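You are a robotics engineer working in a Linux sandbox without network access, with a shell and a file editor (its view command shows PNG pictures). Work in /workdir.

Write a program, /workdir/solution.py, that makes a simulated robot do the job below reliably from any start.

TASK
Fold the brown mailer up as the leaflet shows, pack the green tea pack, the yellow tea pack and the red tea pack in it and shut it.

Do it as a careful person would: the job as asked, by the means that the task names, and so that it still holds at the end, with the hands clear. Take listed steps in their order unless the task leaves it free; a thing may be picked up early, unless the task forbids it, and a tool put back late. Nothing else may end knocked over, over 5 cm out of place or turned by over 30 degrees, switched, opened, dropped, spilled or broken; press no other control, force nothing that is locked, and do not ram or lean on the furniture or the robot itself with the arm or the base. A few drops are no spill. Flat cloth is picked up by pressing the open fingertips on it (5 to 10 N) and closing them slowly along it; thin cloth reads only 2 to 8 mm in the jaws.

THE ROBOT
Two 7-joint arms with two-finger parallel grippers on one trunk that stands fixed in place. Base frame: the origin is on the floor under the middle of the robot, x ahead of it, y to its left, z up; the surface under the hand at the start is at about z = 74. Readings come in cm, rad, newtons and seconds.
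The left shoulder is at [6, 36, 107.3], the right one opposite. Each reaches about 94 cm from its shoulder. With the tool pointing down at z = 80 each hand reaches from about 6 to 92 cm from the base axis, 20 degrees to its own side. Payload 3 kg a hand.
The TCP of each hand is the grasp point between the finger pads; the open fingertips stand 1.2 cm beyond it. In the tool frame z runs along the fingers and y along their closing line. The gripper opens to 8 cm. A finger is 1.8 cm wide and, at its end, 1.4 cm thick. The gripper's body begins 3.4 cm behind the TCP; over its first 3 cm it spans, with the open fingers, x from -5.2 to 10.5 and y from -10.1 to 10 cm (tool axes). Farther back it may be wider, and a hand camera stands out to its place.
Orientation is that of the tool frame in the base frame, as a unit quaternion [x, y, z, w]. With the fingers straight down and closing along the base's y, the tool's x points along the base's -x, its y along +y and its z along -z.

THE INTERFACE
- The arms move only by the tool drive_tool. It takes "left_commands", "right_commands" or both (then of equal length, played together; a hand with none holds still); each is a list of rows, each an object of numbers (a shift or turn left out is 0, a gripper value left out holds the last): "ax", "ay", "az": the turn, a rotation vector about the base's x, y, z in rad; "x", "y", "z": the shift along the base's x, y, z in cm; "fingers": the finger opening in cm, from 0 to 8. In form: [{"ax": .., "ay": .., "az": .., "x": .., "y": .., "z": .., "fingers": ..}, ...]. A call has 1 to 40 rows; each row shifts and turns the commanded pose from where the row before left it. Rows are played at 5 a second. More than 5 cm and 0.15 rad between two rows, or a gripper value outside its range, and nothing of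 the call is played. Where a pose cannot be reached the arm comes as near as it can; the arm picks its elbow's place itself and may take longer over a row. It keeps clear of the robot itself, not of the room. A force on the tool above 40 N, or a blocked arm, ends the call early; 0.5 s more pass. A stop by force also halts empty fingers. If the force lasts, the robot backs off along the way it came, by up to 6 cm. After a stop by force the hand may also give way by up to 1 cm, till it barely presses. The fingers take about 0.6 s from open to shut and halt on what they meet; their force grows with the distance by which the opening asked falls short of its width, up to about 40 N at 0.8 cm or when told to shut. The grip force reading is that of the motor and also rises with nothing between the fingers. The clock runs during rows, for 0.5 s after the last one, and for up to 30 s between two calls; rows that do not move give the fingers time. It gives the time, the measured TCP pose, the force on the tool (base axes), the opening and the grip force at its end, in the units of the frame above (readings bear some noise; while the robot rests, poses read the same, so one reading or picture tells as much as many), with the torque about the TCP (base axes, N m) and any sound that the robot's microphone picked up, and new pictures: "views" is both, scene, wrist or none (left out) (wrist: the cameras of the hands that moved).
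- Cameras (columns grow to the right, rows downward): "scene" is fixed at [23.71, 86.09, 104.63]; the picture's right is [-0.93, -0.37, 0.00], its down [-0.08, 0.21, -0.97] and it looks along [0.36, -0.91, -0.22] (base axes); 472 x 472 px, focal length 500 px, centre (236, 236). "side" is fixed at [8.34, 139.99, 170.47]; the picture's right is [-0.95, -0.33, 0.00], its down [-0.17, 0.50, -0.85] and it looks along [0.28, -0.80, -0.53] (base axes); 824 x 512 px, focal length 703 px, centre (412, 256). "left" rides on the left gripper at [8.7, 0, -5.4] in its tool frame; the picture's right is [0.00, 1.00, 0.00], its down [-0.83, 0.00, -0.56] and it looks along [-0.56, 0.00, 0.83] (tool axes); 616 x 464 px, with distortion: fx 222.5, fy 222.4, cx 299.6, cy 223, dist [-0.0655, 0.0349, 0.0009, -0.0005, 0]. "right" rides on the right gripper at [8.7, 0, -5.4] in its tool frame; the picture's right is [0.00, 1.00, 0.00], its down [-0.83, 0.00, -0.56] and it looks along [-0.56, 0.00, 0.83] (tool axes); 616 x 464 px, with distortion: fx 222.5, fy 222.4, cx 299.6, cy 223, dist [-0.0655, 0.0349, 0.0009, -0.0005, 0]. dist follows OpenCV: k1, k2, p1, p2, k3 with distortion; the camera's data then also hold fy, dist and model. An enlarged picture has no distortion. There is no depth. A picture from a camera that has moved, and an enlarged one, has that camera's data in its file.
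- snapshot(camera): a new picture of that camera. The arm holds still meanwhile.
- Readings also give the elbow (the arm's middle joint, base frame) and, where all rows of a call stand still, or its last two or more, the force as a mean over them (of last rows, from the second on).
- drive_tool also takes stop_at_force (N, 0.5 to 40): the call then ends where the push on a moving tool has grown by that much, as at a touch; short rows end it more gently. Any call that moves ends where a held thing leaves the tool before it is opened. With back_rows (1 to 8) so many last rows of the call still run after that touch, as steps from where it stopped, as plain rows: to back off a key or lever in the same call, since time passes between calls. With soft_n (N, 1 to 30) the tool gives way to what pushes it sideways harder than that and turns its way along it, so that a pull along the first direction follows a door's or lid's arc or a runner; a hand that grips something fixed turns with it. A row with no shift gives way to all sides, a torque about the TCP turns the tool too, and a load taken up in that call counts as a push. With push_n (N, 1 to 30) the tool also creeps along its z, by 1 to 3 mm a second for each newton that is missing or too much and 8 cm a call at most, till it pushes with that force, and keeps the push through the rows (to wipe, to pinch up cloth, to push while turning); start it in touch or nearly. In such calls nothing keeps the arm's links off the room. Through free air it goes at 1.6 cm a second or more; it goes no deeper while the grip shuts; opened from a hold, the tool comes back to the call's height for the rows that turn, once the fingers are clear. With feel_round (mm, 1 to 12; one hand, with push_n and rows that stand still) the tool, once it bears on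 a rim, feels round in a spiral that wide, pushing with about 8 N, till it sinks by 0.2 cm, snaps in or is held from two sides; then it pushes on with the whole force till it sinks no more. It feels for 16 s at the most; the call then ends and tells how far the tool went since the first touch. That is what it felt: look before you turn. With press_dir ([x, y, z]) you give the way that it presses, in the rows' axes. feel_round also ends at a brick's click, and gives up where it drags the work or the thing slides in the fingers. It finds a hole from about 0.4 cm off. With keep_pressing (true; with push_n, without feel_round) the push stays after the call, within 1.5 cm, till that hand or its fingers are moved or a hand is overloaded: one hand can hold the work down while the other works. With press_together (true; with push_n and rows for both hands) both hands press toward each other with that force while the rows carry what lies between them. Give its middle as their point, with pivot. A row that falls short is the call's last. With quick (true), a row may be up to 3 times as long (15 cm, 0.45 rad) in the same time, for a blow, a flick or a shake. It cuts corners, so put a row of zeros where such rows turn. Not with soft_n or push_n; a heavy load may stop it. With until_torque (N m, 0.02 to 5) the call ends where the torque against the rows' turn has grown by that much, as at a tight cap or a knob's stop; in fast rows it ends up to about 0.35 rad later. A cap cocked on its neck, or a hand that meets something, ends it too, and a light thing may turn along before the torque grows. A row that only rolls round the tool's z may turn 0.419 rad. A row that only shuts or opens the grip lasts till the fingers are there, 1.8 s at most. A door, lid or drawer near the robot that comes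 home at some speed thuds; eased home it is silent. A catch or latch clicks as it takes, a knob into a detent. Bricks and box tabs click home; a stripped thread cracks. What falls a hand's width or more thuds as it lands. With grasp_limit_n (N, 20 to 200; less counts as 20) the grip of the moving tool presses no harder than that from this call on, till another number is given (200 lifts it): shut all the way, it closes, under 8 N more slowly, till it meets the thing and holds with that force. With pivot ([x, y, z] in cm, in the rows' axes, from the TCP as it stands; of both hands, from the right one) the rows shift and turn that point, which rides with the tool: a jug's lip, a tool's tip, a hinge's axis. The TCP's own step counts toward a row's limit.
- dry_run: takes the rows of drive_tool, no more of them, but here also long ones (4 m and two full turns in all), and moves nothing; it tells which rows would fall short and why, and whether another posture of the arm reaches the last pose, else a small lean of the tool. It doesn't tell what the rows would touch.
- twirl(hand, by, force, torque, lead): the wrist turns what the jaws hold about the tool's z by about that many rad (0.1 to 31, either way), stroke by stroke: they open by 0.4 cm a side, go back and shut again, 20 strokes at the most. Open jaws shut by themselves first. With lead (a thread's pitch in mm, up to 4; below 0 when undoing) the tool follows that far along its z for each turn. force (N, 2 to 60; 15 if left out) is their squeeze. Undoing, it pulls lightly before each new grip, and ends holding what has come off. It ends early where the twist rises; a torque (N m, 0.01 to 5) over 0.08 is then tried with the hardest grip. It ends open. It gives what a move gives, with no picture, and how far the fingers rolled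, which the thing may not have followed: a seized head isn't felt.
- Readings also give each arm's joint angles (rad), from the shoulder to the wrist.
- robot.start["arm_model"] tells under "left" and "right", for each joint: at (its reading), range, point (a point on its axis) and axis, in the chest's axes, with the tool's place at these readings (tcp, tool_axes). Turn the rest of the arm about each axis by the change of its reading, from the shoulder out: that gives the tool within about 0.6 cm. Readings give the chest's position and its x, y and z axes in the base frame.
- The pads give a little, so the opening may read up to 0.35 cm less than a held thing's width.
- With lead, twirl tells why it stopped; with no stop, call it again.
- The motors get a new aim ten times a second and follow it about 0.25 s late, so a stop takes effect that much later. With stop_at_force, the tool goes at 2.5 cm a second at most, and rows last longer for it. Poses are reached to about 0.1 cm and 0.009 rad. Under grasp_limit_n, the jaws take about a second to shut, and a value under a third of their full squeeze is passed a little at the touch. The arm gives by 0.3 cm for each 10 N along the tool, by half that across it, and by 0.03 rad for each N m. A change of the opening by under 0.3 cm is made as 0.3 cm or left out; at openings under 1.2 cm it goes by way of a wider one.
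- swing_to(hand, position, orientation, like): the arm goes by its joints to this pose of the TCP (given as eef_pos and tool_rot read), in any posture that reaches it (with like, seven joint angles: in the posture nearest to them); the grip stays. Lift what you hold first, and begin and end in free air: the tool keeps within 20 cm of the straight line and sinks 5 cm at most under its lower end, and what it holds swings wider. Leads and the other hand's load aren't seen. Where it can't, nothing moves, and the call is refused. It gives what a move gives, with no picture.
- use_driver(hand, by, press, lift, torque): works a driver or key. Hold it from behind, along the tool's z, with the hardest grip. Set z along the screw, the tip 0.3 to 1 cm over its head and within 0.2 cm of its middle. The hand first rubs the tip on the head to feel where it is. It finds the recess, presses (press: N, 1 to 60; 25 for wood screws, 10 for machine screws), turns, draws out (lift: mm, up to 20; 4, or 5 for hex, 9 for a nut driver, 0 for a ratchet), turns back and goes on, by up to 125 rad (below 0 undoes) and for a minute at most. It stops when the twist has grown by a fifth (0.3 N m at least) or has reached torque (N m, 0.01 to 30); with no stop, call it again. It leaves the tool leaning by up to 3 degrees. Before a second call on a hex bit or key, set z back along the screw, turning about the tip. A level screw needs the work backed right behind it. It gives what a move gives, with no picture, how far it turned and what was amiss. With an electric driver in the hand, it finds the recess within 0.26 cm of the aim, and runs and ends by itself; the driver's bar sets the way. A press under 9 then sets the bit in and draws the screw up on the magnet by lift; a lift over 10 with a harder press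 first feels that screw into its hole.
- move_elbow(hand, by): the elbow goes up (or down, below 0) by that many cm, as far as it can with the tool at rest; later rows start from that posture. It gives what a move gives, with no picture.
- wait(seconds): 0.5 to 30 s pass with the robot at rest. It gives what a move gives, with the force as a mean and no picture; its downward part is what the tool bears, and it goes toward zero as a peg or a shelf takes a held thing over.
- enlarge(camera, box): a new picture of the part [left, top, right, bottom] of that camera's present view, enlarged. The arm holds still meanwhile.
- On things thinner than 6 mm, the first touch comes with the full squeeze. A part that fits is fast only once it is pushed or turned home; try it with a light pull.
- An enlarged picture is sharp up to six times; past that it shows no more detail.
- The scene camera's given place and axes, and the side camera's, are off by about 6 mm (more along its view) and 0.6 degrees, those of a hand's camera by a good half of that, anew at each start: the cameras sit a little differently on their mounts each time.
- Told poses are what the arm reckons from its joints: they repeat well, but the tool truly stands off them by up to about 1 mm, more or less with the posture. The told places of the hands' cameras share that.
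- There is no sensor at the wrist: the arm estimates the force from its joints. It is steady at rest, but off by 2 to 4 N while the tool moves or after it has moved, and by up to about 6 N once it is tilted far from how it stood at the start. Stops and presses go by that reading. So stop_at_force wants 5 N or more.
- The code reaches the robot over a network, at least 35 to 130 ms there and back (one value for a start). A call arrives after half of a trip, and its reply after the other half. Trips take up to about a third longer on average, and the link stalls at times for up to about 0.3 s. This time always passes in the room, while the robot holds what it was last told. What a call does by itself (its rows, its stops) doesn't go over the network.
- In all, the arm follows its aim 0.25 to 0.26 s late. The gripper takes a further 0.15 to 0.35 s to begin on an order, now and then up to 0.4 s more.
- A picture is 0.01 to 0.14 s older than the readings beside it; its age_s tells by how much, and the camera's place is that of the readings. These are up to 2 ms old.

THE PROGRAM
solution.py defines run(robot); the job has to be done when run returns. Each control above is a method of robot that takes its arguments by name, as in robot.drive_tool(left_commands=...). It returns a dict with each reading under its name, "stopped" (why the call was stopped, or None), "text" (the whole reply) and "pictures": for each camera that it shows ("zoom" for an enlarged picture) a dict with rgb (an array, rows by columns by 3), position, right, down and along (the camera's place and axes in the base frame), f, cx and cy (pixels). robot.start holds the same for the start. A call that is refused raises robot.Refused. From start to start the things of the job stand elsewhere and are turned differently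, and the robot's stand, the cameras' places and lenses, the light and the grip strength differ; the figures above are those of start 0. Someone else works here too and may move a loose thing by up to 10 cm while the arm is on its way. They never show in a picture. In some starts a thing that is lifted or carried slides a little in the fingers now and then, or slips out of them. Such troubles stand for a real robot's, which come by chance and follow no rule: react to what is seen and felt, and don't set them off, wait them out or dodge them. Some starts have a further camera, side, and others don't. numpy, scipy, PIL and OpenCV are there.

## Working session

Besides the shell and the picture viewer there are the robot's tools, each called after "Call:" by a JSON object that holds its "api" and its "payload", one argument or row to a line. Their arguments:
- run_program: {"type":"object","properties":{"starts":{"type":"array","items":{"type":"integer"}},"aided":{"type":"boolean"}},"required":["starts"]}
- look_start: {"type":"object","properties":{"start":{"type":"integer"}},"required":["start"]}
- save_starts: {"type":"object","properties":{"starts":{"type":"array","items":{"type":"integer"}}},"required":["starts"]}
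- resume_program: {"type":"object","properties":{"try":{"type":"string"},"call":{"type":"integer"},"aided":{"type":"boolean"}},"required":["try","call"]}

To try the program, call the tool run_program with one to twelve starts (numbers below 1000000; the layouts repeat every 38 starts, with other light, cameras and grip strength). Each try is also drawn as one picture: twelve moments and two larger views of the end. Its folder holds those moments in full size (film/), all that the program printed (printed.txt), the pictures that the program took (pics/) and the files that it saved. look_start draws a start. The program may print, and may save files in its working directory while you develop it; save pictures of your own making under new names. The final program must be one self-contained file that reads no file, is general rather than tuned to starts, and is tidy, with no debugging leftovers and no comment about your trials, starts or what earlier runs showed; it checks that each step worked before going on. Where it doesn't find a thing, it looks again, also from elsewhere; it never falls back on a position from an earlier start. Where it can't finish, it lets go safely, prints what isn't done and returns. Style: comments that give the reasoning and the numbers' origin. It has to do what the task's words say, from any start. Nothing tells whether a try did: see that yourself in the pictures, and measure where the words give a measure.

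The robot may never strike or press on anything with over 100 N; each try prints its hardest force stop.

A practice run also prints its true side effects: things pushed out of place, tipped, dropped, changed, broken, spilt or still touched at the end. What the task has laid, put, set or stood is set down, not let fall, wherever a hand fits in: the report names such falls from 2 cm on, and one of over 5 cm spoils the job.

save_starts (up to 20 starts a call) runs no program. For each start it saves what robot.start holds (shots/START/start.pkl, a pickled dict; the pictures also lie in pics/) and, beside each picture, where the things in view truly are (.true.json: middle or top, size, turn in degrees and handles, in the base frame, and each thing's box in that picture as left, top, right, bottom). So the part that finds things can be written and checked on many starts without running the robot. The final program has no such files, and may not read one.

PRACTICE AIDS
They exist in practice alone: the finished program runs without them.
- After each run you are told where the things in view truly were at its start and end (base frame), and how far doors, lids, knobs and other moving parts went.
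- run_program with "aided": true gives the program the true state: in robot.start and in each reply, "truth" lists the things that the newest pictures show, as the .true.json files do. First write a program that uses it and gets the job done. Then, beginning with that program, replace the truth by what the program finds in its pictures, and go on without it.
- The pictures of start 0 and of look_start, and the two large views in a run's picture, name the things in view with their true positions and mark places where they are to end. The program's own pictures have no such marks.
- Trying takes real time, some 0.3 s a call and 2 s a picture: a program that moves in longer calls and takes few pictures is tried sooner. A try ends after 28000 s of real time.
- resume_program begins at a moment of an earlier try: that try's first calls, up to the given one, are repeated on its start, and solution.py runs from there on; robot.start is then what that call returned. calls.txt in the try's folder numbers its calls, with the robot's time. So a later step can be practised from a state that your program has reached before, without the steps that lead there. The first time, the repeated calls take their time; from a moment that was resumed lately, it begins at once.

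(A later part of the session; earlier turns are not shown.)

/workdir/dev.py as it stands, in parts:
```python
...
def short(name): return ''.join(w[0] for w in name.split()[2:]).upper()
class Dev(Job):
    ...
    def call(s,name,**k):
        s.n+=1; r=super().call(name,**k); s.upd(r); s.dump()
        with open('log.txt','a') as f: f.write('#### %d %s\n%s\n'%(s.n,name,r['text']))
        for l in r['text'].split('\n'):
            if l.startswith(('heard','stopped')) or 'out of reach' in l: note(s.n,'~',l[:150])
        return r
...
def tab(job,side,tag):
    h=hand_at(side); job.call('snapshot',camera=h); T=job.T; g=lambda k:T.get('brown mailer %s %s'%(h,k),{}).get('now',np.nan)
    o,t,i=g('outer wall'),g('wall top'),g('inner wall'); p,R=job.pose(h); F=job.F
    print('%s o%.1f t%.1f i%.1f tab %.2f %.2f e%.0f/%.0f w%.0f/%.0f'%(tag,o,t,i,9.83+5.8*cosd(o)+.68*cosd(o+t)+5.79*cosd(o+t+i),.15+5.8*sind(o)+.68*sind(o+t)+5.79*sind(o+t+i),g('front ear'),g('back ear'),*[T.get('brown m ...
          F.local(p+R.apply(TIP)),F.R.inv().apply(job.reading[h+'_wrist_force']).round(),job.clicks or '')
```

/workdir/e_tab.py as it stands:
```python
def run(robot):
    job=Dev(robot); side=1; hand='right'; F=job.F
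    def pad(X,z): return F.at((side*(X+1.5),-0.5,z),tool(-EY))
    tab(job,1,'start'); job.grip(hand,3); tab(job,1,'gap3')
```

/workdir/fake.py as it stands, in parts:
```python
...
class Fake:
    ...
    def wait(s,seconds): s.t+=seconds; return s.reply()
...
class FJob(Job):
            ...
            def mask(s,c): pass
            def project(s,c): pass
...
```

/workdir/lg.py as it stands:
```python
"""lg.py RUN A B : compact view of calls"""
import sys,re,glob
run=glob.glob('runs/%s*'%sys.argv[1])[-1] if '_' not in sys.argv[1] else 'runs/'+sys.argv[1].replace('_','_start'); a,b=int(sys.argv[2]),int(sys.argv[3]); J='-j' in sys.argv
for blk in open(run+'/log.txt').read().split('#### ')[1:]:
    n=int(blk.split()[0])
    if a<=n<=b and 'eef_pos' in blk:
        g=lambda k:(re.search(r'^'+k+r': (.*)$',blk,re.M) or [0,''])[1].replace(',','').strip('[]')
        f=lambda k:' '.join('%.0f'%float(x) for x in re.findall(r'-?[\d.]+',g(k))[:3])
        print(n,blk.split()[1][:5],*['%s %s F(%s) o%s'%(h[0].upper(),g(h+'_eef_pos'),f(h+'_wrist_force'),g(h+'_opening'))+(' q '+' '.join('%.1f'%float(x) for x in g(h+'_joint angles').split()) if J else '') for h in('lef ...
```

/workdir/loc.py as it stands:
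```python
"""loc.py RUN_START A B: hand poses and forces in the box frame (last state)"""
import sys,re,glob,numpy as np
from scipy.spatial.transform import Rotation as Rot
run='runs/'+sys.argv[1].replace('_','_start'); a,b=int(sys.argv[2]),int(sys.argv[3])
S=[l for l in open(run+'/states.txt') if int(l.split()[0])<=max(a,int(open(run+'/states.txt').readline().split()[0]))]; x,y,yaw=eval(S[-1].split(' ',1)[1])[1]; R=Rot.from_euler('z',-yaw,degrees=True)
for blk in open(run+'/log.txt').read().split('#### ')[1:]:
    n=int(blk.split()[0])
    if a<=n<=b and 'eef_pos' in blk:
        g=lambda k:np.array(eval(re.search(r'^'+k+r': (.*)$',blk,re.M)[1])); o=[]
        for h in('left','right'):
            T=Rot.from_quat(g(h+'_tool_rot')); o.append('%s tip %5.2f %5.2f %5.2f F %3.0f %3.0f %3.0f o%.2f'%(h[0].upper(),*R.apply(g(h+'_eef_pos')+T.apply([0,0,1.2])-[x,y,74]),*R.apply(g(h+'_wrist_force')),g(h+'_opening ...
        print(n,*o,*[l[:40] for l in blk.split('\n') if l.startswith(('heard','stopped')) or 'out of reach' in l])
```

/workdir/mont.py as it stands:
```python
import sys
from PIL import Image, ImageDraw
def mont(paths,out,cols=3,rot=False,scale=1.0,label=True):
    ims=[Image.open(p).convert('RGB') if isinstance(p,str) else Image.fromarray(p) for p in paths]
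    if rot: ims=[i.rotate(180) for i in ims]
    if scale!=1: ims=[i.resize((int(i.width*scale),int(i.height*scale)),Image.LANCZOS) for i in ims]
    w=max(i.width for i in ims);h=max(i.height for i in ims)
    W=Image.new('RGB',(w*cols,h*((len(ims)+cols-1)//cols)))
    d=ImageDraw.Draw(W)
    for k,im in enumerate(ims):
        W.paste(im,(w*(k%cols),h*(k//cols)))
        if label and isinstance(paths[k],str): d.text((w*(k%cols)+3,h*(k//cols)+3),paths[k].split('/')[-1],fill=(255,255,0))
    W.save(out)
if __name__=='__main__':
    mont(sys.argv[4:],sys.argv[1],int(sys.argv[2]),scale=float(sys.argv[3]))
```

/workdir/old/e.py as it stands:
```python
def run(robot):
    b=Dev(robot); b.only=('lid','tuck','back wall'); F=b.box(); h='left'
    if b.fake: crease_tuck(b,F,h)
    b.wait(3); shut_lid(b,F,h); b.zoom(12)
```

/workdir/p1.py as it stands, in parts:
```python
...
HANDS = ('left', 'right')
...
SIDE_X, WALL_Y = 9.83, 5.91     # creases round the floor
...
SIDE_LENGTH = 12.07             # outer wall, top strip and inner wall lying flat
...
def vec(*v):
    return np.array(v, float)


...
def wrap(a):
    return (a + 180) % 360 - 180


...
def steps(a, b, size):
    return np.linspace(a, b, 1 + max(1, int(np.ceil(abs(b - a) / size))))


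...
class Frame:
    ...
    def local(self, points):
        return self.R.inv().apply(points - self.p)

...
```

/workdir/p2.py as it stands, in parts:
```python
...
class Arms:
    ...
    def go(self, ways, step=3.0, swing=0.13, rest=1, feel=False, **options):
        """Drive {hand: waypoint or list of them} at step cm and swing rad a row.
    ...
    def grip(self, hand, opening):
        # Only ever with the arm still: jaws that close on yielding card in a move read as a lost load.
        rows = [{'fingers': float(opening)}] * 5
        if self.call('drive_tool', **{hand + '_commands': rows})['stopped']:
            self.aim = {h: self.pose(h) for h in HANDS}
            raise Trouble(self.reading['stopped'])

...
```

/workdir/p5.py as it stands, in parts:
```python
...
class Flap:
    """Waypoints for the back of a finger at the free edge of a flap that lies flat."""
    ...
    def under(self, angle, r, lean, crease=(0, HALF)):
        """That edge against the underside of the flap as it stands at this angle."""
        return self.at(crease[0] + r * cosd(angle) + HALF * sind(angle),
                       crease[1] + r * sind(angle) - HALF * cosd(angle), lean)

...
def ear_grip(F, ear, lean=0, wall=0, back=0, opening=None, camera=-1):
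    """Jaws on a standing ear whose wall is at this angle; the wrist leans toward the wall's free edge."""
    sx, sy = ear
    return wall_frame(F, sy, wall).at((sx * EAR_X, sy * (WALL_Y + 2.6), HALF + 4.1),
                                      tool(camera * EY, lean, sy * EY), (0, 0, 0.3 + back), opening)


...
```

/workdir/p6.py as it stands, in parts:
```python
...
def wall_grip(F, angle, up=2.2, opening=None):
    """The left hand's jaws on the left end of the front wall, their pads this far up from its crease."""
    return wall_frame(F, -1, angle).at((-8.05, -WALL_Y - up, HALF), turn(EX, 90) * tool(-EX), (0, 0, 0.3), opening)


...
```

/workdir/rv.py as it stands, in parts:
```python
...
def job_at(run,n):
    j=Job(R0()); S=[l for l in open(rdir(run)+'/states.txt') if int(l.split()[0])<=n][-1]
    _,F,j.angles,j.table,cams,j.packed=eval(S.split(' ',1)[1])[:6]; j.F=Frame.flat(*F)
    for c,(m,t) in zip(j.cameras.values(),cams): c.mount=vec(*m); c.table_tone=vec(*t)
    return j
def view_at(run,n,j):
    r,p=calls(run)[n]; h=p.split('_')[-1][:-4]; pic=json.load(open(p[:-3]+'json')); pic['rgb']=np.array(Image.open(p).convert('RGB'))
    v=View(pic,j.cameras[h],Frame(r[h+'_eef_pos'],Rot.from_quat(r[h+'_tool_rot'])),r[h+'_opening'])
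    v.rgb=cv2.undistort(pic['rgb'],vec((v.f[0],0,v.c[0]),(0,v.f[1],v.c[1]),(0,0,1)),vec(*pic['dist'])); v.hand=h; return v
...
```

```bash
cd /workdir; python nv.py 072 | cut -c1-250 | awk '/^##/{n=0} {n++; if(n<24) print}'
```

```text
## 072_start12
0 == stage 0 None q.93 [-0.02 -0.14] -0.9 
12 == stage 1 (45,93,-55,69) q.90 [-0. -0.16] -0.9 
17 let_go q.90 [-0. -0.16] -0.9 
19 let_go q.90 [0. -0.17] -0.9 
21 let_go q.89 [0. -0.17] -0.9 
23 let_go q.90 [0. -0.17] -0.9 
25 let_go q.89 [-0. -0.17] -0.9 
27 let_go q.90 [0.01 -0.16] -0.9 
29 let_go
## 072_start19
0 == stage 0 None q.96 [0.06 0.08] -0.2 
10 == stage 1 (35,84,-55,69) q.97 [0.07 0.08] -0.2 
14 set_aside green q.98 [0.07 0.06] -0.2 
30 set_aside red q.97 [0.06 0.08] -0.2 
46 fold_ear [(1,-1),(1,1) q.97 [0.12 0.06] -0.7 RBE=4
67 fold_ear [(1,-1),(1,1) 70 drift r [-0.19 -0.04 -0.07] q.97 [0.09 0.03] 0.1 LFE=91 RBE=4
88 slide_blank [(-1,-1)] 102 drift r [-0.22 0.07 -0.02] q.97 [0.08 -0.09] -0.0 LFE=90 RBE=4
105 fold_ear [(1,-1),(1,1) q.96 [0.09 -0.16] -0.1 LFE=90 RBE=4 RFE=13
127 fold_ear [(1,-1),(1,1) q.95 [0.02 -0.16] -0.4 LFE=90 RBE=92 RFE=13
149 fold_ear [(1,-1),(-1,1 q.95 [0.06 -0.16] 0.1 LBE=91 LFE=90 RBE=92 RFE=13
171 fold_ear [(1,-1)] q.95 [0.05 -0.12] 0.2 LBE=91 LFE=90 RBE=92 RFE=92
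193 raise_walls
226 roll_side 1 237 lay0.00
237 lock_side 1 !242 heard: click,click
244 change_hands
255 roll_side -1 270 lay0.00
270 lock_side -1 !274 heard: click,click
277 == stage 2 (35,84,-55,69) q.88 [0.05 -0.12] -0.0 lid=-1 LFE=90 LOW=90 LWT=88 RBE=90 RFE=90 RIW=90 ROW=90 RWT=90
286 put_in green q.89 [0.06 -0.1] -0.1 lid=-1 LFE=90 LOW=90 LWT=88 RBE=90 RFE=90 RIW=90 ROW=90 RWT=90
309 put_in yellow q.90 [0.11 -0.09] -0.1 lid=-1 LFE=90 LOW=90 LWT=88 RBE=90 RFE=90 RIW=90 ROW=90 RWT=90
339 put_in red q.89 [0.1 -0.11] -0.0 lid=-1 LFE=90 LOW=90 LWT=88 RBE=90 RFE=90 RIW=90 ROW=90 RWT=90
361 == stage 3 (35,84,-55,69) q.85 [0.09 -0.1] -0.0 lid=-1 LFE=90 LOW=90 LWT=88 RBE=90 RFE=90 RIW=90 ROW=90 RWT=90 tuck 3
## 072_start4
0 == stage 0 None q.94 [-0.14 -0.03] 0.1 
11 == stage 1 (35,85,-50,74) q.92 [-0.14 -0.06] 0.1 
16 set_aside yellow q.90 [-0.15 -0.05] 0.1 
32 set_aside red q.94 [-0.14 -0.03] 0.1 
49 fold_ear [(1,-1),(1,1) q.89 [-0.1 -0.02] 0.6 LFE=3
72 fold_ear [(1,-1),(1,1) q.90 [-0.13 -0.11] 0.4 LFE=3 RBE=91
93 slide_blank [(1,1)] 107 drift l [-0.2 0.2 -0.18] 107 drift r [-0.07 0.19 -0.04] q.96 [0.06 -0.12] -0.2 LFE=3 RBE=90
110 fold_ear [(1,-1),(-1,1 113 drift r [-0.14 0.14 -0.11] q.97 [0.05 -0.07] -0.1 LFE=3 RBE=90 RFE=11
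132 fold_ear [(1,-1),(-1,1 q.97 [0.06 -0.15] 0.3 LBE=91 LFE=3 RBE=90 RFE=11
154 fold_ear [(1,-1),(-1,- q.96 [0.03 -0.04] 0.2 LBE=91 LFE=92 RBE=90 RFE=11
176 fold_ear [(1,-1)] 179 drift r [-0.15 -0.05 -0.13] q.95 [0.04 -0.09] 0.3 LBE=91 LFE=92 RBE=90 RFE=93
198 raise_walls
231 roll_side 1 242 lay0.00
242 lock_side 1 250 drift r [-0.02 0.23 0.07] 257 drift r [-0.04 0.21 0.11] !260 stopped in row 23 (right hand):  40 N (the readings are from !264 stopped in row 21 (right hand):  43 N (the readings are from
265 let_go (wall,-1) 60 (wall,1) 40 q.71  
275 raise_walls c.91 c.91 !285 stopped in row 5 (right hand):  45 N (the readings are from 
285 let_go (wall,-1) 90 q.37  
293 let_go (wall,-1) 90 q.38  
295 let_go (wall,-1) 90 q.39  
297 let_go (wall,-1) 90 q.20  
299 let_go (wall,-1) 90 q.20  
301 let_go
## 072_start7
0 == stage 0 None q.96 [0.07 0.03] -0.6 
10 == stage 1 (35,80,-50,74) q.96 [0.09 0.06] -0.6 
14 set_aside yellow q.95 [0.09 0.05] -0.6 
31 set_aside red q.95 [0.11 0.09] -0.7 
48 fold_ear [(1,-1),(1,1) q.96 [0.03 -0.] -0.2 RBE=10
69 fold_ear [(1,-1),(1,1) q.95 [-0.03 0.08] -0.5 LFE=91 RBE=10
90 slide_blank [(-1,-1)] q.97 [0.07 -0.09] -0.4 LFE=90 RBE=10
107 fold_ear [(1,-1),(1,1) q.97 [0.05 -0.01] -0.5 LFE=90 RBE=10 RFE=12
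129 fold_ear [(1,-1),(1,1) q.96 [0.05 -0.07] -0.6 LFE=90 RBE=92 RFE=12
151 fold_ear [(1,-1),(-1,1 154 drift l [-0.13 0.03 -0.17] q.97 [0.04 -0.07] 0.1 LBE=91 LFE=90 RBE=92 RFE=12
173 fold_ear [(1,-1)] q.96 [0.03 0.01] 0.3 LBE=91 LFE=90 RBE=92 RFE=92
195 raise_walls
228 roll_side 1 !246 stopped in row 3 (right hand):  47 N (the readings are from 
246 let_go 252 drift r [0.05 -0.03 -0.22] (wall,-1) 60 (wall,1) 45 q.69  
256 raise_walls c.93
284 roll_side 1 !295 stopped in row 3 (right hand):  48 N (the readings are from 
295 let_go 301 drift r [-0.19 -0.16 -0.18] (wall,-1) 60 (wall,1) 45 q.68  
305 raise_walls c.92
333 roll_side 1 344 lay0.13
344 lock_side 1 352 drift r [-0.05 0.21 0.11] 359 drift r [-0.09 0.29 0.16]
373 let_go (wall,-1) 60 (wall,1) 40 q.76  
383 raise_walls
```

```bash
cd /workdir; python loc.py 072_4 226 266; python loc.py 072_19 226 244; python loc.py 072_7 226 246
```

```text
226 L tip -8.00 -6.07  1.49 F   0   0   1 o0.26 R tip  9.56  5.56  4.28 F   2   1   0 o2.46
227 L tip -7.97 -6.06  1.49 F   2   0   1 o0.26 R tip  9.52  5.53  4.28 F  -0   0   1 o0.26
228 L tip -7.96 -6.06  1.44 F   2   1  -0 o0.26 R tip  9.50  2.08  1.75 F  -3  -0  -0 o0.26
229 L tip -7.92 -5.79  1.61 F  -2  -1   5 o0.26 R tip  9.54  2.10  1.76 F  -0   1  -0 o0.26
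230 L tip -7.92 -5.77  1.64 F  -1  -0   6 o0.26 R tip  9.54  2.09  1.76 F  -0   0  -1 o3.94
231 L tip -7.91 -5.77  1.64 F  -0  -0   6 o0.26 R tip  9.48  0.44  5.35 F  -1   2  -1 o3.94
232 L tip -7.90 -5.76  1.64 F  -0  -0   6 o0.26 R tip  9.51  0.43 25.42 F   0   1  -2 o3.94
233 L tip -7.90 -5.76  1.64 F   0   0   5 o0.26 R tip 26.96 -0.51 25.30 F   1   1   0 o5.95
234 L tip -7.90 -5.76  1.64 F   0  -0   5 o0.26 R tip 26.91 -0.49  1.08 F  -1   1   2 o5.95
235 L tip -7.90 -5.76  1.64 F  -2  -1   6 o0.26 R tip 26.91 -0.47  0.15 F   1  -0   7 o5.95
236 L tip -7.89 -5.75  1.64 F   0   0   6 o0.26 R tip 26.89 -0.46  0.16 F   3  -1   4 o5.92
237 L tip -7.92 -5.75  1.64 F  -1  -0   5 o0.26 R tip 26.31 -0.46  0.17 F   7  -0   4 o5.86
238 L tip -8.09 -5.73  1.60 F  -4   0   5 o0.26 R tip 25.25 -0.44  4.07 F   4   2   0 o5.89
239 L tip -7.99 -5.73  1.59 F  -3   1   5 o0.26 R tip 14.65 -0.47  9.84 F   2   1   2 o5.95
241 L tip -7.90 -5.74  1.56 F   1   2   3 o0.26 R tip  9.27 -0.50  6.27 F  -0  -4   7 o5.95
242 L tip -7.92 -5.77  1.59 F   0   1   5 o0.26 R tip  9.50 -0.44  2.56 F  -1   2   2 o5.98
243 L tip -7.82 -5.76  1.65 F   2   1   5 o0.26 R tip  9.47 -0.46  2.57 F  -1   1   1 o2.98
244 L tip -7.86 -5.78  1.60 F   2   1   4 o0.26 R tip  9.31 -0.48  1.88 F  -1   2   5 o2.98
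245 L tip -7.35 -5.77  1.69 F  13   3   5 o0.26 R tip 11.25 -0.58  2.21 F -16  -2  -3 o3.14
246 L tip -7.50 -5.79  1.41 F  12   4  -2 o0.29 R tip 11.06 -0.57  1.64 F  -3  -8  30 o3.01
247 L tip -7.63 -5.75  1.42 F   9   4  -1 o0.29 R tip 10.91 -0.53  1.63 F   1  -6  30 o3.01
248 L tip -7.87 -5.76  1.44 F   3   4  -0 o0.29 R tip 10.60 -0.42  1.65 F   8  -5  30 o3.01
249 L tip -7.98 -5.76  1.43 F  -0   3   1 o0.29 R tip 10.43 -0.34  1.64 F  13  -2  30 o3.01
250 L tip -7.91 -5.76  1.54 F   1   2   4 o0.26 R tip  9.79 -0.59  2.67 F   1   2  -1 o2.98
251 L tip -7.91 -5.77  1.54 F   1   0   4 o0.26 R tip  9.11 -0.58  1.94 F   0   1   0 o2.98
252 L tip -7.41 -5.81  1.65 F  12   4   5 o0.26 R tip 11.19 -0.70  2.36 F -14  -0  -1 o3.10
253 L tip -7.52 -5.82  1.43 F  11   5  -1 o0.29 R tip 11.00 -0.64  1.65 F  -5  -7  32 o3.01
254 L tip -7.66 -5.78  1.43 F   8   6  -1 o0.29 R tip 10.86 -0.53  1.64 F   4  -8  33 o3.01
255 L tip -7.75 -5.77  1.42 F   5   4  -0 o0.29 R tip 10.70 -0.47  1.63 F   9  -8  33 o3.01
256 L tip -7.98 -5.78  1.44 F  -1   3   1 o0.29 R tip 10.40 -0.39  1.63 F  15  -5  33 o2.98
257 L tip -7.95 -5.77  1.54 F  -1   1   5 o0.26 R tip  9.82 -0.60  2.71 F  -1   3  -1 o2.98
258 L tip -7.94 -5.76  1.54 F   0   1   5 o0.26 R tip  9.17 -0.61  1.90 F   1   0  -0 o2.98
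259 L tip -7.42 -5.79  1.63 F  11   2   5 o0.26 R tip 11.17 -0.79  2.42 F -12  -1  -3 o3.10
260 L tip -7.43 -5.83  1.50 F   1   0   1 o0.26 R tip 10.97 -0.67  1.73 F  -1   2   1 o2.98 stopped in row 23 (right hand): the forc
261 L tip -7.46 -5.74  1.49 F   1  -0   4 o0.26 R tip 10.02 -0.46  2.46 F  -1   1  -1 o2.98
262 L tip -7.48 -5.73  1.44 F   1   0   3 o0.26 R tip  9.43 -0.46  1.78 F   1  -0   6 o2.98
263 L tip -7.10 -5.76  1.58 F   9   2   4 o0.26 R tip 11.48 -0.55  2.07 F -11   1  -2 o3.07
264 L tip -7.18 -5.71  1.42 F   1   1  -0 o0.26 R tip 11.25 -0.55  1.69 F  -3  -1   5 o2.98 stopped in row 21 (right hand): the forc
265 L tip -7.18 -5.68  1.45 F   1   0   2 o0.26 R tip 10.06 -0.43  2.50 F  -0   1  -1 o2.98
266 L tip -7.18 -5.68  1.43 F   1   1   2 o0.26 R tip 10.11 -0.44  8.51 F  -1   1  -1 o2.98
226 L tip -8.16 -5.77  1.63 F  -2  -1   5 o0.27 R tip  9.56  0.45  5.42 F  -0  -0  -3 o3.96
227 L tip -8.16 -5.77  1.62 F  -2  -1   6 o0.27 R tip  9.63  0.44 25.40 F   1  -0  -2 o3.96
228 L tip -8.08 -5.73  1.65 F  -2  -1   6 o0.27 R tip 27.13 -0.57 25.33 F  -0  -0  -2 o5.97
229 L tip -8.07 -5.74  1.65 F  -2  -1   6 o0.27 R tip 27.09 -0.58  1.05 F   0  -2  -1 o5.97
230 L tip -8.07 -5.74  1.65 F  -1  -0   6 o0.27 R tip 27.10 -0.49  0.16 F   0  -2   2 o5.95
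231 L tip -8.06 -5.73  1.65 F  -1  -1   6 o0.27 R tip 27.01 -0.55  0.16 F   1   1   2 o5.95
232 L tip -8.09 -5.74  1.65 F  -2  -0   6 o0.27 R tip 26.38 -0.57  0.18 F   8  -1   3 o5.86
233 L tip -8.21 -5.75  1.63 F  -5  -1   6 o0.27 R tip 25.33 -0.50  4.09 F   5   1  -0 o5.89
234 L tip -8.12 -5.73  1.57 F  -2  -1   7 o0.27 R tip 14.73 -0.52  9.81 F   2  -0  -1 o5.95
236 L tip -8.08 -5.74  1.53 F  -2   0   6 o0.27 R tip  9.43 -0.56  6.27 F   1  -2   5 o5.95
237 L tip -8.09 -5.76  1.55 F  -1   0   6 o0.27 R tip  9.64 -0.47  2.64 F   0   1   1 o5.98
238 L tip -7.96 -5.81  1.61 F   1  -1   7 o0.27 R tip  9.57 -0.52  2.55 F  -3  -1  -3 o3.02
239 L tip -8.02 -5.82  1.59 F   1  -2   5 o0.27 R tip  9.45 -0.51  1.80 F  -1  -1  -1 o3.00
240 L tip -7.48 -5.82  1.68 F  12   2   7 o0.27 R tip 11.39 -0.66  2.24 F -14  -2  -5 o3.21
241 L tip -7.63 -5.76  1.44 F  10   4  -1 o0.27 R tip 11.20 -0.65  1.64 F  -4  -7  25 o3.06
242 L tip -7.77 -5.72  1.43 F   7   4   0 o0.29 R tip 10.99 -0.64  1.45 F   0  -5  21 o2.99 heard: click, click
243 L tip -8.00 -5.76  1.61 F   0   0   7 o0.29 R tip 10.05 -0.61  2.74 F   1  -0  -2 o2.98
244 L tip -8.01 -5.76  1.61 F   0   0   7 o0.29 R tip 10.05 -0.61  2.74 F   1  -0  -2 o5.98
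226 L tip -8.00 -5.84  1.57 F  -2  -5   5 o0.28 R tip  9.49  2.11  1.92 F   1   2   7 o0.28
227 L tip -7.99 -5.84  1.57 F  -1  -4   5 o0.28 R tip  9.48  2.12  1.72 F   1   1   3 o3.97
228 L tip -7.99 -5.83  1.57 F  -1  -3   5 o0.28 R tip  9.53  0.44  5.37 F  -1   1   0 o3.97
229 L tip -7.98 -5.83  1.57 F  -1  -3   5 o0.28 R tip  9.49  0.42 25.46 F   1   1   2 o3.97
230 L tip -7.98 -5.82  1.57 F   0  -3   6 o0.28 R tip 26.97 -0.45 25.26 F   1  -1   1 o5.98
231 L tip -7.99 -5.81  1.57 F   0  -3   6 o0.28 R tip 27.01 -0.53  1.07 F   3   1   1 o5.98
232 L tip -7.99 -5.81  1.57 F   0  -3   5 o0.28 R tip 27.02 -0.47  0.17 F   3  -1   9 o5.96
233 L tip -7.99 -5.81  1.57 F   0  -3   5 o0.28 R tip 27.00 -0.47  0.19 F   5   1   7 o5.92
234 L tip -8.00 -5.81  1.57 F  -0  -2   5 o0.28 R tip 26.26 -0.46  0.16 F   7  -1   6 o5.88
235 L tip -8.14 -5.80  1.54 F  -2  -2   5 o0.28 R tip 25.24 -0.46  4.09 F   5   2   0 o5.90
236 L tip -8.01 -5.84  1.56 F   0  -2   5 o0.28 R tip 14.66 -0.49  9.73 F   3   0   0 o5.98
238 L tip -8.01 -5.83  1.50 F   1  -1   3 o0.28 R tip 26.95 -0.40  1.07 F   1  -0   2 o5.98
239 L tip -8.00 -5.83  1.50 F   1  -2   3 o0.28 R tip 26.99 -0.46  0.14 F   3  -2   7 o5.95
240 L tip -8.00 -5.83  1.51 F   1  -1   3 o0.28 R tip 26.98 -0.44  0.15 F   5  -4   6 o5.93
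241 L tip -8.11 -5.82  1.48 F  -2  -2   3 o0.28 R tip 26.25 -0.38  0.15 F   9   1   4 o5.87
242 L tip -8.03 -5.79  1.48 F  -1  -1   2 o0.28 R tip 25.16 -0.46  4.03 F   2   1   1 o5.96
243 L tip -8.04 -5.78  1.47 F  -2  -0   2 o0.28 R tip 14.70 -0.41  9.75 F   5  -0   3 o5.96
245 L tip -8.03 -5.79  1.46 F  -2   1   2 o0.28 R tip  9.01 -0.44  7.04 F   3  -4  29 o5.98
246 L tip -8.07 -5.80  1.46 F  -1  -4   2 o0.28 R tip  8.85 -0.40  7.26 F   4  -2  11 o5.92 stopped in row 3 (right hand): the force
```

```bash
cd /workdir; python - <<'E'
from rv import *
ims=[]
for run,n in (('072_7',237),('072_7',244),('072_19',235),('072_7',293),('072_7',342),('072_4',240)):
    j=job_at(run,n); v=view_at(run,n,j); im=v.rgb.copy()
    for p in v.project(j.F([(X,Y,0) for X in range(17,22) for Y in range(-5,6)])): cv2.circle(im,tuple(map(int,p)),1,(0,255,255))
    cv2.drawContours(im,cv2.findContours((v.mask('brown')>.5).astype('u1'),cv2.RETR_LIST,1)[0],-1,(255,255,255)); ims.append(im)
mont(ims,'m1.png',3,scale=.72)
E
```

```text
(no output)
```

View /workdir/m1.png

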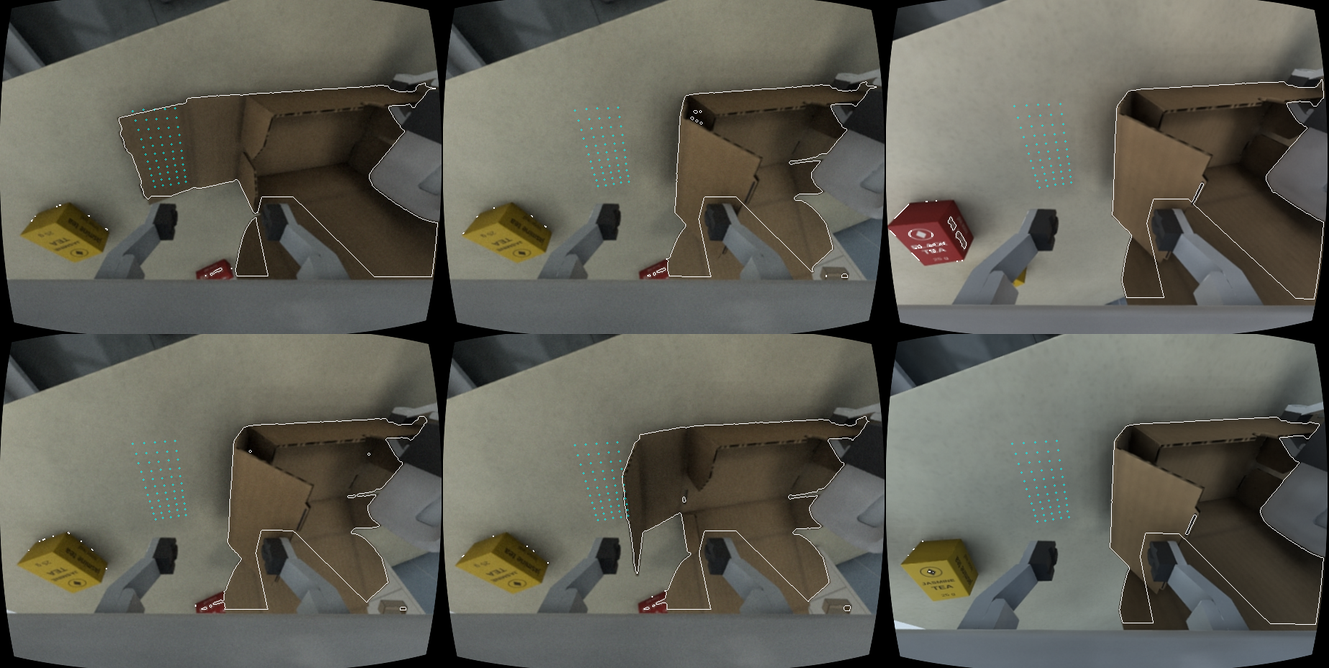

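```bash
cd /workdir; cat e_tab.py > e.py; cat >> e.py <<'E'
def run(robot):
    job=Dev(robot); side=1; hand='right'; F=job.F; job.wait(.5)
    flap = Flap(F, (side * SIDE_X, -0.5), side, SIDE_LENGTH, opening=6)
    p=job.aim[hand][0]; flap.crease[2]=.14
    tab(job,1,'start')
    for a in range(90,181,15):
        if not job.go({hand: flap.under(a, 4.4, np.interp(a, (90, 150), (12, 0)), (-0.5, 5.95))},step=.5,feel=True): break
        tab(job,1,'a%d'%a)
    job.call('snapshot',camera='side') if 'side' in robot.start['pictures'] else 0
E
./mk res 072_start7 244 e.py
```

```text
(no output)
```

Call:
{"api": "resume_program", "payload": {
  "try": "072_start7",
  "call": 244,
  "aided": true
}}

```text
start 7: the program ran to its end; ended at 469 s after 16 calls; force stops 0; side effects: parcel front is still touched; parcel right inner is still touched; picture: runs/073_start7/film.png
truly, at the start (base frame, cm): brown mailer middle [56.6, 20.5, 74.1], turned -152.0 degrees; green tea pack middle [63.1, 47.7, 75.5], turned 19.0 degrees; brown mailer inside top [56.8, 20.2, 74.3], turned -152.0 degrees; yellow tea pack middle [50.9, -13.9, 75.5], turned -92.0 degrees; red tea pack middle [69.1, -12.7, 75.5], turned 8.0 degrees; brown mailer front wall middle [52.5, 28.3, 74.1], turned to 0.0 degrees (shut 90.0, open 0.0); brown mailer tuck flap middle [68.9, -2.1, 74.1], turned to -0.0 degrees (shut 90.0, open 0.0); brown mailer left front ear middle [63.2, 33.9, 74.1], turned to -0.0 degrees (shut 90.0, open 0.0); brown mailer right front ear middle [41.9, 22.4, 74.1], turned to -0.0 degrees (shut 90.0, open 0.0); brown mailer right lid wing middle [55.5, -0.1, 74.1], turned to 0.0 degrees (shut 90.0, open 0.0); leaflet middle [90.7, 1.8, 87.3], turned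 -97.0 degrees; brown mailer lid middle [65.0, 5.2, 74.1], turned to -0.0 degrees (shut 90.0, open 0.0); brown mailer left outer wall middle [67.9, 26.6, 74.1], turned to -0.0 degrees (shut 90.0, open 0.0); brown mailer left wall top middle [70.7, 28.2, 74.1], turned to 0.0 degrees (shut 90.0, open 0.0); brown mailer right outer wall middle [45.4, 14.5, 74.1], turned to -0.0 degrees (shut 90.0, open 0.0); brown mailer left inner wall middle [73.5, 29.7, 74.1], turned to 0.0 degrees (shut 90.0, open 0.0)
truly, at the end (base frame, cm): brown mailer middle [50.8, 0.2, 74.1], turned -106.0 degrees; green tea pack middle [63.1, 47.7, 75.5], turned 19.0 degrees; brown mailer inside top [51.2, 0.1, 74.3], turned -106.0 degrees; yellow tea pack middle [50.9, -33.1, 75.5], turned -92.0 degrees; red tea pack middle [78.9, -22.0, 75.5], turned 8.0 degrees; brown mailer right wall top middle [48.2, -8.9, 80.2], turned to 50.1 degrees (shut 90.0, open 0.0); brown mailer left front ear middle [50.3, 10.2, 76.8], turned to 89.9 degrees (shut 90.0, open 0.0); brown mailer right inner wall middle [49.1, -6.0, 80.9], turned to 29.1 degrees (shut 90.0, open 0.0); brown mailer right outer wall middle [48.1, -9.2, 77.1], turned to 90.7 degrees (shut 90.0, open 0.0); brown mailer right front ear middle [45.2, -8.1, 76.8], turned to 90.4 degrees (shut 90.0, open 0.0); brown mailer left outer wall middle [54.2, 12.5, 74.2], turned to 0.3 degrees (shut 90.0, open 0.0); brown mailer front wall middle [45.2, 1.8, 77.0], turned to 92.3 degrees (shut 90.0, open 0.0); brown mailer right back ear middle [54.5, -9.6, 77.8], turned to 113.8 degrees (shut 90.0, open 0.0); brown mailer left wall top middle [55.1, 15.6, 74.2], turned to -0.0 degrees (shut 90.0, open 0.0); brown mailer left back ear middle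 [59.3, 8.0, 77.9], turned to 82.6 degrees (shut 90.0, open 0.0); brown mailer left inner wall middle [56.0, 18.6, 74.2], turned to 0.0 degrees (shut 90.0, open 0.0)
truly, parts that move: brown mailer front wall turns from 90 (shut) to 0 (open) degrees: 0 at the start, 0 to 92.3 on the way, 92.3 at the end; brown mailer tuck flap turns from 90 (shut) to 0 (open) degrees: -0 at the start, -0 to -0 on the way, -0 at the end; brown mailer left front ear turns from 90 (shut) to 0 (open) degrees: -0 at the start, -0 to 156.9 on the way, 89.9 at the end; brown mailer right front ear turns from 90 (shut) to 0 (open) degrees: -0 at the start, -0 to 158.6 on the way, 90.4 at the end; brown mailer right lid wing turns from 90 (shut) to 0 (open) degrees: 0 at the start, 0 to 0.2 on the way, 0.2 at the end; brown mailer lid turns from 90 (shut) to 0 (open) degrees: -0 at the start, -0.1 to -0 on the way, -0.1 at the end; brown mailer left outer wall turns from 90 (shut) to 0 (open) degrees: -0 at the start, -0 to 0.3 on the way, 0.3 at the end; brown mailer left wall top turns from 90 (shut) to 0 (open) degrees: 0 at the start, 0 to 0 on the way, -0 at the end
start o66.2 t33.7 i10.3 tab 10.05 11.56 e89/90 w92/nan [14.68 -0.39  9.76] [ 5. -0.  3.] 
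a90 o70.4 t36.4 i11.4 tab 8.84 11.37 e89/90 w92/nan [13.72 -0.49  9.58] [4. 4. 5.] 
a105 o76.9 t35.9 i11.2 tab 7.64 11.23 e89/90 w92/nan [12.66 -0.5   9.69] [4. 1. 2.] 
a120 o82.5 t38.2 i11.8 tab 6.33 10.75 e89/90 w92/nan [11.58 -0.48  9.48] [3. 0. 5.] 
a135 o86.5 t42.3 i13.3 tab 5.19 10.03 e89/97 w92/nan [10.66 -0.57  9.1 ] [2. 1. 4.] 
a150 o88.4 t51.8 i14.1 tab 4.25 8.89 e90/104 w92/nan [ 9.93 -0.52  8.44] [ 3. -0.  5.] 
a165 o90.4 t57.6 i17.1 tab 3.62 7.80 e90/113 w92/nan [ 9.38 -0.52  7.54] [-1. -0. 10.] 
a180 o90.7 t50.1 i29.1 tab 3.53 7.39 e90/114 w92/nan [ 9.21 -0.52  7.03] [ 9. -4. 26.]
```

```bash
cd /workdir; python loc.py 072_7 204 226; python loc.py 072_19 202 224; python lg.py 072_7 224 226 -j | cut -c1-200;  python lg.py 072_19 222 224 -j | cut -c1-200
```

```text
204 L tip -29.21 -10.40 31.80 F   0  -1  -2 o7.97 R tip  9.48 -8.17  3.36 F   2   1   2 o0.26
205 L tip -29.21 -10.39 31.80 F  -0  -1  -1 o7.97 R tip  9.43 -3.79  3.55 F   2  -2   4 o0.28
206 L tip -29.14 -9.67 31.94 F   0  -1  -2 o1.99 R tip  9.44 -3.79  3.54 F   1  -2   4 o0.28
207 L tip -8.03 -9.36  9.21 F  -1   0  -1 o1.99 R tip  9.45 -3.78  3.54 F   1  -1   4 o0.28
208 L tip -8.04 -9.37  7.49 F   0  -1  -1 o1.99 R tip  9.44 -3.79  3.54 F   1  -1   4 o0.28
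209 L tip -8.03 -6.55  1.28 F  -1  -0   0 o1.99 R tip  9.44 -3.79  3.54 F   2  -2   4 o0.28
210 L tip -8.03 -6.51  1.35 F   0   2   1 o0.28 R tip  9.44 -3.81  3.54 F   2  -2   4 o0.28
211 L tip -8.04 -6.54  1.33 F  -1  -1  -0 o0.28 R tip  9.43 -3.81  3.53 F   1  -1   1 o3.97
212 L tip -8.04 -6.54  1.33 F  -1  -1  -0 o0.28 R tip  9.42 -1.02  6.33 F   3  -1   1 o3.97
213 L tip -8.04 -6.54  1.33 F  -1  -0  -1 o0.28 R tip  9.48 -1.10 13.13 F   2  -0   0 o3.97
214 L tip -8.02 -6.14  1.47 F  -0  -3   0 o0.28 R tip  9.46 -1.09 13.11 F   2  -1   0 o3.97
215 L tip -8.03 -6.15  1.47 F   0  -3   0 o0.28 R tip  9.45 10.13  9.05 F  -0  -1   1 o4.97
216 L tip -8.03 -6.15  1.47 F   0  -3   1 o0.28 R tip  9.50 10.13  6.22 F   1  -1   3 o4.97
217 L tip -8.03 -6.15  1.47 F   0  -3   0 o0.28 R tip  9.50  7.95  3.51 F   1  -0   2 o4.97
218 L tip -8.01 -6.14  1.47 F   1  -3   1 o0.28 R tip  9.47  7.93  3.50 F  -1  -1   1 o0.28
219 L tip -8.02 -6.18  1.47 F   0  -3  -0 o0.28 R tip  9.53  4.19  3.78 F   1   1   6 o0.26
220 L tip -8.03 -6.17  1.47 F   0  -3  -0 o0.28 R tip  9.53  4.19  3.78 F   2   1   6 o0.26
221 L tip -8.06 -6.19  1.47 F  -1  -4   1 o0.28 R tip  9.53  5.98  4.07 F   4   1   3 o0.26
222 L tip -8.03 -6.14  1.47 F   1  -2   0 o0.28 R tip  9.53  5.97  4.07 F   2  -2   2 o2.46
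223 L tip -8.04 -6.15  1.47 F   1  -2   2 o0.28 R tip  9.49  5.56  4.30 F   1  -2   3 o2.46
224 L tip -8.03 -6.14  1.46 F   1  -1   1 o0.28 R tip  9.47  5.56  4.30 F  -0  -2   2 o0.28
225 L tip -8.01 -6.14  1.46 F   2  -1   1 o0.28 R tip  9.45  2.13  1.93 F  -1   3   8 o0.28
226 L tip -8.00 -5.84  1.57 F  -2  -5   5 o0.28 R tip  9.49  2.11  1.92 F   1   2   7 o0.28
202 L tip -28.82 -11.44 31.86 F  -2   1   1 o8.00 R tip  9.51 -8.21  3.33 F   1  -0  -1 o0.26
203 L tip -28.82 -11.44 31.86 F  -1  -1   1 o8.00 R tip  9.54 -3.84  3.54 F   0  -1  -2 o0.27
204 L tip -28.71 -10.66 31.93 F  -0   1   1 o2.03 R tip  9.55 -3.82  3.54 F   0   0  -2 o0.27
205 L tip -8.11 -9.33  9.23 F  -1   0   1 o2.03 R tip  9.56 -3.81  3.54 F   1  -0  -2 o0.27
206 L tip -8.17 -9.30  7.53 F  -1   0   3 o2.03 R tip  9.55 -3.82  3.54 F   1  -0  -2 o0.26
207 L tip -8.14 -6.53  1.33 F  -2  -1   2 o2.03 R tip  9.56 -3.81  3.54 F   1  -1  -2 o0.27
208 L tip -8.15 -6.52  1.35 F  -2  -0   3 o0.27 R tip  9.55 -3.83  3.52 F   0  -1  -3 o0.27
209 L tip -8.15 -6.53  1.38 F  -1  -1   3 o0.27 R tip  9.55 -3.84  3.52 F   0  -0  -3 o3.96
210 L tip -8.15 -6.53  1.39 F  -1  -1   3 o0.27 R tip  9.54 -1.06  6.41 F  -0   0  -3 o3.96
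211 L tip -8.15 -6.53  1.39 F  -1  -1   3 o0.27 R tip  9.53 -1.11 13.13 F   1  -1  -3 o3.96
212 L tip -8.08 -6.09  1.50 F  -2  -2   2 o0.27 R tip  9.54 -1.10 13.12 F   1  -1  -4 o3.96
213 L tip -8.09 -6.08  1.51 F  -1  -1   2 o0.27 R tip  9.54 10.02  8.99 F   1  -0  -3 o4.97
214 L tip -8.09 -6.08  1.51 F  -1  -1   2 o0.27 R tip  9.59 10.09  6.29 F   0  -0  -3 o4.97
215 L tip -8.09 -6.08  1.50 F  -1  -1   2 o0.27 R tip  9.58  7.89  3.45 F   1  -1  -1 o4.97
216 L tip -8.08 -6.08  1.51 F  -0  -1   2 o0.27 R tip  9.56  7.89  3.47 F   0  -1  -2 o0.27
217 L tip -8.15 -6.09  1.47 F  -1  -1   1 o0.26 R tip  9.55  4.14  3.65 F  -0   1  -1 o0.26
218 L tip -8.16 -6.09  1.47 F  -1  -1   1 o0.26 R tip  9.56  4.13  3.65 F   0   2   0 o0.26
219 L tip -8.14 -6.06  1.52 F   0  -0   2 o0.26 R tip  9.58  5.95  4.08 F   2   0  -3 o0.26
220 L tip -8.14 -6.08  1.52 F   0   0   2 o0.27 R tip  9.58  5.95  4.08 F   1  -0  -1 o2.46
221 L tip -8.14 -6.07  1.52 F   1   0   2 o0.27 R tip  9.59  5.51  4.35 F  -1   0  -2 o2.46
222 L tip -8.13 -6.07  1.52 F   1  -0   2 o0.27 R tip  9.56  5.50  4.34 F  -1  -0  -2 o0.27
223 L tip -8.14 -6.07  1.47 F   1   1   1 o0.27 R tip  9.52  2.07  1.82 F  -1  -1   1 o0.27
224 L tip -8.15 -5.78  1.60 F  -1  -1   5 o0.27 R tip  9.56  2.10  1.82 F  -0  -0   1 o0.27
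224 drive L 46.8 9.6 76.65 F(-1 -1 1) o0.28 q -0.8 1.2 1.2 2.3 -1.7 1.0 -0.3 R 53.99 -10.72 79.24 F(-2 1 2) o0.28 q -2.0 -1.0 2.2 1.7 1.0 1.6 0.1
225 drive L 46.8 9.59 76.65 F(-2 -2 1) o0.28 q -0.8 1.2 1.2 2.3 -1.7 1.0 -0.3 R 49.52 -9.4 77.02 F(3 -0 8) o0.28 q -1.3 -1.1 2.2 2.3 1.5 0.4 0.0
226 drive L 47.3 9.43 76.77 F(-4 3 5) o0.28 q -0.7 1.3 1.2 2.2 -1.5 1.1 -0.5 R 49.49 -9.43 77.01 F(2 -1 7) o0.28 q -1.3 -1.1 2.2 2.3 1.5 0.4 0.0
222 drive L 48.02 9.86 76.71 F(-0 -1 2) o0.27 q -0.8 1.2 1.2 2.3 -1.7 1.0 -0.3 R 55.06 -10.61 79.28 F(0 1 -2) o0.27 q -2.0 -1.1 2.2 1.7 1.1 1.7 0.1
223 drive L 48.02 9.86 76.66 F(1 -1 1) o0.27 q -0.8 1.2 1.2 2.3 -1.7 1.0 -0.3 R 50.6 -9.27 76.92 F(-1 1 1) o0.27 q -1.3 -1.2 2.1 2.3 1.6 0.5 0.0
224 drive L 48.52 9.73 76.8 F(-1 2 5) o0.27 q -0.7 1.3 1.2 2.2 -1.5 1.2 -0.5 R 50.61 -9.32 76.92 F(-0 0 1) o0.27 q -1.3 -1.2 2.1 2.3 1.6 0.5 0.0
```

```bash
cd /workdir; cat > e.py <<'E'
def show(job,tag):
    for c in ('scene','left','right'): job.call('snapshot',camera=c)
    g=lambda k:job.T.get('brown mailer '+k,{}); F=job.F
    print(tag,*['%s=%.0f%s'%(short('a b '+k),g(k).get('now',np.nan),'' if g(k).get('n',0)>job.n-3 else '?') for k in('front wall','back wall','left back ear','left front ear','right back ear','right front ear')],
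      F.local(vec(*job.T['brown mailer']['centre'])),'%.1f'%wrap(job.T['brown mailer']['yaw']-F.yaw),*[F.R.inv().apply(job.reading[h+'_wrist_force']).round() for h in HANDS])
def run(robot):
    job=Dev(robot); F=job.F; job.wait(.5); back=(1,1); show(job,'start')
    for a0,a1 in ((30,60),(60,75),(75,85),(85,92)):
        job.go({'right': [ear_grip(F, back, 68, a) for a in steps(a0, a1, 4)]}); show(job,a1)
    job.go({'left': wall_grip(F, 95, 2.1)}, swing=0.05, rest=2); show(job,'trap')
    job.grip('right',4); show(job,'open')
    job.go({'right': ear_grip(F, back, 68, 92, back=4)}, step=1.5); show(job,'off'); job.wait(5); show(job,'later')
E
./mk res 072_start7 224 e.py
```

```text
(no output)
```

Call:
{"api": "resume_program", "payload": {
  "try": "072_start7",
  "call": 224,
  "aided": true
}}

```text
start 7: the program ran to its end; ended at 433 s after 36 calls; force stops 0; side effects: parcel front is still touched; parcel left back ear is still touched; picture: runs/074_start7/film.png
truly, at the start (base frame, cm): brown mailer middle [56.6, 20.5, 74.1], turned -152.0 degrees; green tea pack middle [63.1, 47.7, 75.5], turned 19.0 degrees; brown mailer inside top [56.8, 20.2, 74.3], turned -152.0 degrees; yellow tea pack middle [50.9, -13.9, 75.5], turned -92.0 degrees; red tea pack middle [69.1, -12.7, 75.5], turned 8.0 degrees; brown mailer front wall middle [52.5, 28.3, 74.1], turned to 0.0 degrees (shut 90.0, open 0.0); brown mailer tuck flap middle [68.9, -2.1, 74.1], turned to -0.0 degrees (shut 90.0, open 0.0); brown mailer left front ear middle [63.2, 33.9, 74.1], turned to -0.0 degrees (shut 90.0, open 0.0); brown mailer right front ear middle [41.9, 22.4, 74.1], turned to -0.0 degrees (shut 90.0, open 0.0); brown mailer right lid wing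 middle [55.5, -0.1, 74.1], turned to 0.0 degrees (shut 90.0, open 0.0); leaflet middle [90.7, 1.8, 87.3], turned -97.0 degrees; brown mailer lid middle [65.0, 5.2, 74.1], turned to -0.0 degrees (shut 90.0, open 0.0); brown mailer left outer wall middle [67.9, 26.6, 74.1], turned to -0.0 degrees (shut 90.0, open 0.0); brown mailer left wall top middle [70.7, 28.2, 74.1], turned to 0.0 degrees (shut 90.0, open 0.0); brown mailer right outer wall middle [45.4, 14.5, 74.1], turned to -0.0 degrees (shut 90.0, open 0.0); brown mailer left inner wall middle [73.5, 29.7, 74.1], turned to 0.0 degrees (shut 90.0, open 0.0)
truly, at the end (base frame, cm): brown mailer middle [50.7, 0.1, 74.2], turned -107.0 degrees; green tea pack middle [63.1, 47.7, 75.5], turned 19.0 degrees; brown mailer inside top [51.1, 0.0, 74.4], turned -107.0 degrees; yellow tea pack middle [50.9, -33.1, 75.5], turned -92.0 degrees; red tea pack middle [78.9, -22.0, 75.5], turned 8.0 degrees; brown mailer left front ear middle [50.4, 10.1, 77.0], turned to 89.9 degrees (shut 90.0, open 0.0); brown mailer right front ear middle [45.0, -8.1, 77.0], turned to 89.3 degrees (shut 90.0, open 0.0); brown mailer right back ear middle [51.3, -10.0, 77.1], turned to 89.2 degrees (shut 90.0, open 0.0); brown mailer right outer wall middle [47.1, -12.1, 74.3], turned to 0.1 degrees (shut 90.0, open 0.0); brown mailer left outer wall middle [54.3, 12.4, 74.3], turned to 0.2 degrees (shut 90.0, open 0.0); brown mailer front wall middle [45.2, 1.8, 77.2], turned to 92.3 degrees (shut 90.0, open 0.0); brown mailer right lid wing middle [53.9, -12.1, 85.8], turned to 0.2 degrees (shut 90.0, open 0.0); brown mailer right wall top middle [46.2, -15.2, 74.3], turned to 0.0 degrees (shut 90.0, open 0.0); brown mailer left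 back ear middle [56.7, 8.2, 77.1], turned to 90.4 degrees (shut 90.0, open 0.0); brown mailer left wall top middle [55.3, 15.5, 74.3], turned to -0.0 degrees (shut 90.0, open 0.0); brown mailer right inner wall middle [45.3, -18.2, 74.3], turned to 0.0 degrees (shut 90.0, open 0.0)
truly, parts that move: brown mailer front wall turns from 90 (shut) to 0 (open) degrees: 0 at the start, 0 to 92.3 on the way, 92.3 at the end; brown mailer tuck flap turns from 90 (shut) to 0 (open) degrees: -0 at the start, -0 to -0 on the way, -0 at the end; brown mailer left front ear turns from 90 (shut) to 0 (open) degrees: -0 at the start, -0 to 156.9 on the way, 89.9 at the end; brown mailer right front ear turns from 90 (shut) to 0 (open) degrees: -0 at the start, -0 to 158.6 on the way, 89.3 at the end; brown mailer right lid wing turns from 90 (shut) to 0 (open) degrees: 0 at the start, 0 to 0.2 on the way, 0.2 at the end; brown mailer lid turns from 90 (shut) to 0 (open) degrees: -0 at the start, -0 to -0 on the way, 0 at the end; brown mailer left outer wall turns from 90 (shut) to 0 (open) degrees: -0 at the start, -0 to 0.2 on the way, 0.2 at the end; brown mailer left wall top turns from 90 (shut) to 0 (open) degrees: 0 at the start, 0 to 0 on the way, -0 at the end
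start FW=82 BW=25 LBE=nan? LFE=90 RBE=90 RFE=89 [-0.04 -0.11  0.1 ] 0.3 [ 1. -1.  1.] [-0. -2.  2.]
60 FW=82 BW=55 LBE=nan? LFE=90 RBE=90 RFE=89 [-0.04 -0.11  0.1 ] -0.7 [ 1. -1.  1.] [1. 0. 4.]
75 FW=82 BW=70 LBE=nan? LFE=90 RBE=89 RFE=89 [-0.04 -0.11  0.1 ] 0.3 [ 1. -0.  1.] [1. 1. 4.]
85 FW=82 BW=70? LBE=91 LFE=90 RBE=90 RFE=89 [-0.04 -0.11  0.1 ] 0.3 [ 2. -0.  2.] [ 1. -0.  5.]
92 FW=82 BW=70? LBE=91 LFE=90 RBE=90 RFE=89 [-0.04 -0.11  0.1 ] 0.3 [ 2. -1.  0.] [-1. -1.  7.]
trap FW=92 BW=70? LBE=90 LFE=90 RBE=89 RFE=89 [-0.09  0.08  0.2 ] -0.7 [-2. -5.  6.] [-1.  1.  7.]
open FW=92 BW=70? LBE=90 LFE=90 RBE=89 RFE=89 [0.   0.11 0.2 ] -0.7 [ 1. -3.  6.] [-0.  1.  2.]
off FW=92 BW=70? LBE=90 LFE=90 RBE=89 RFE=89 [0.   0.11 0.2 ] -0.7 [ 1. -3.  6.] [2. 2. 1.]
later FW=92 BW=70? LBE=90 LFE=90 RBE=89 RFE=89 [0.   0.11 0.2 ] -0.7 [ 1. -3.  6.] [2. 1. 2.]
```

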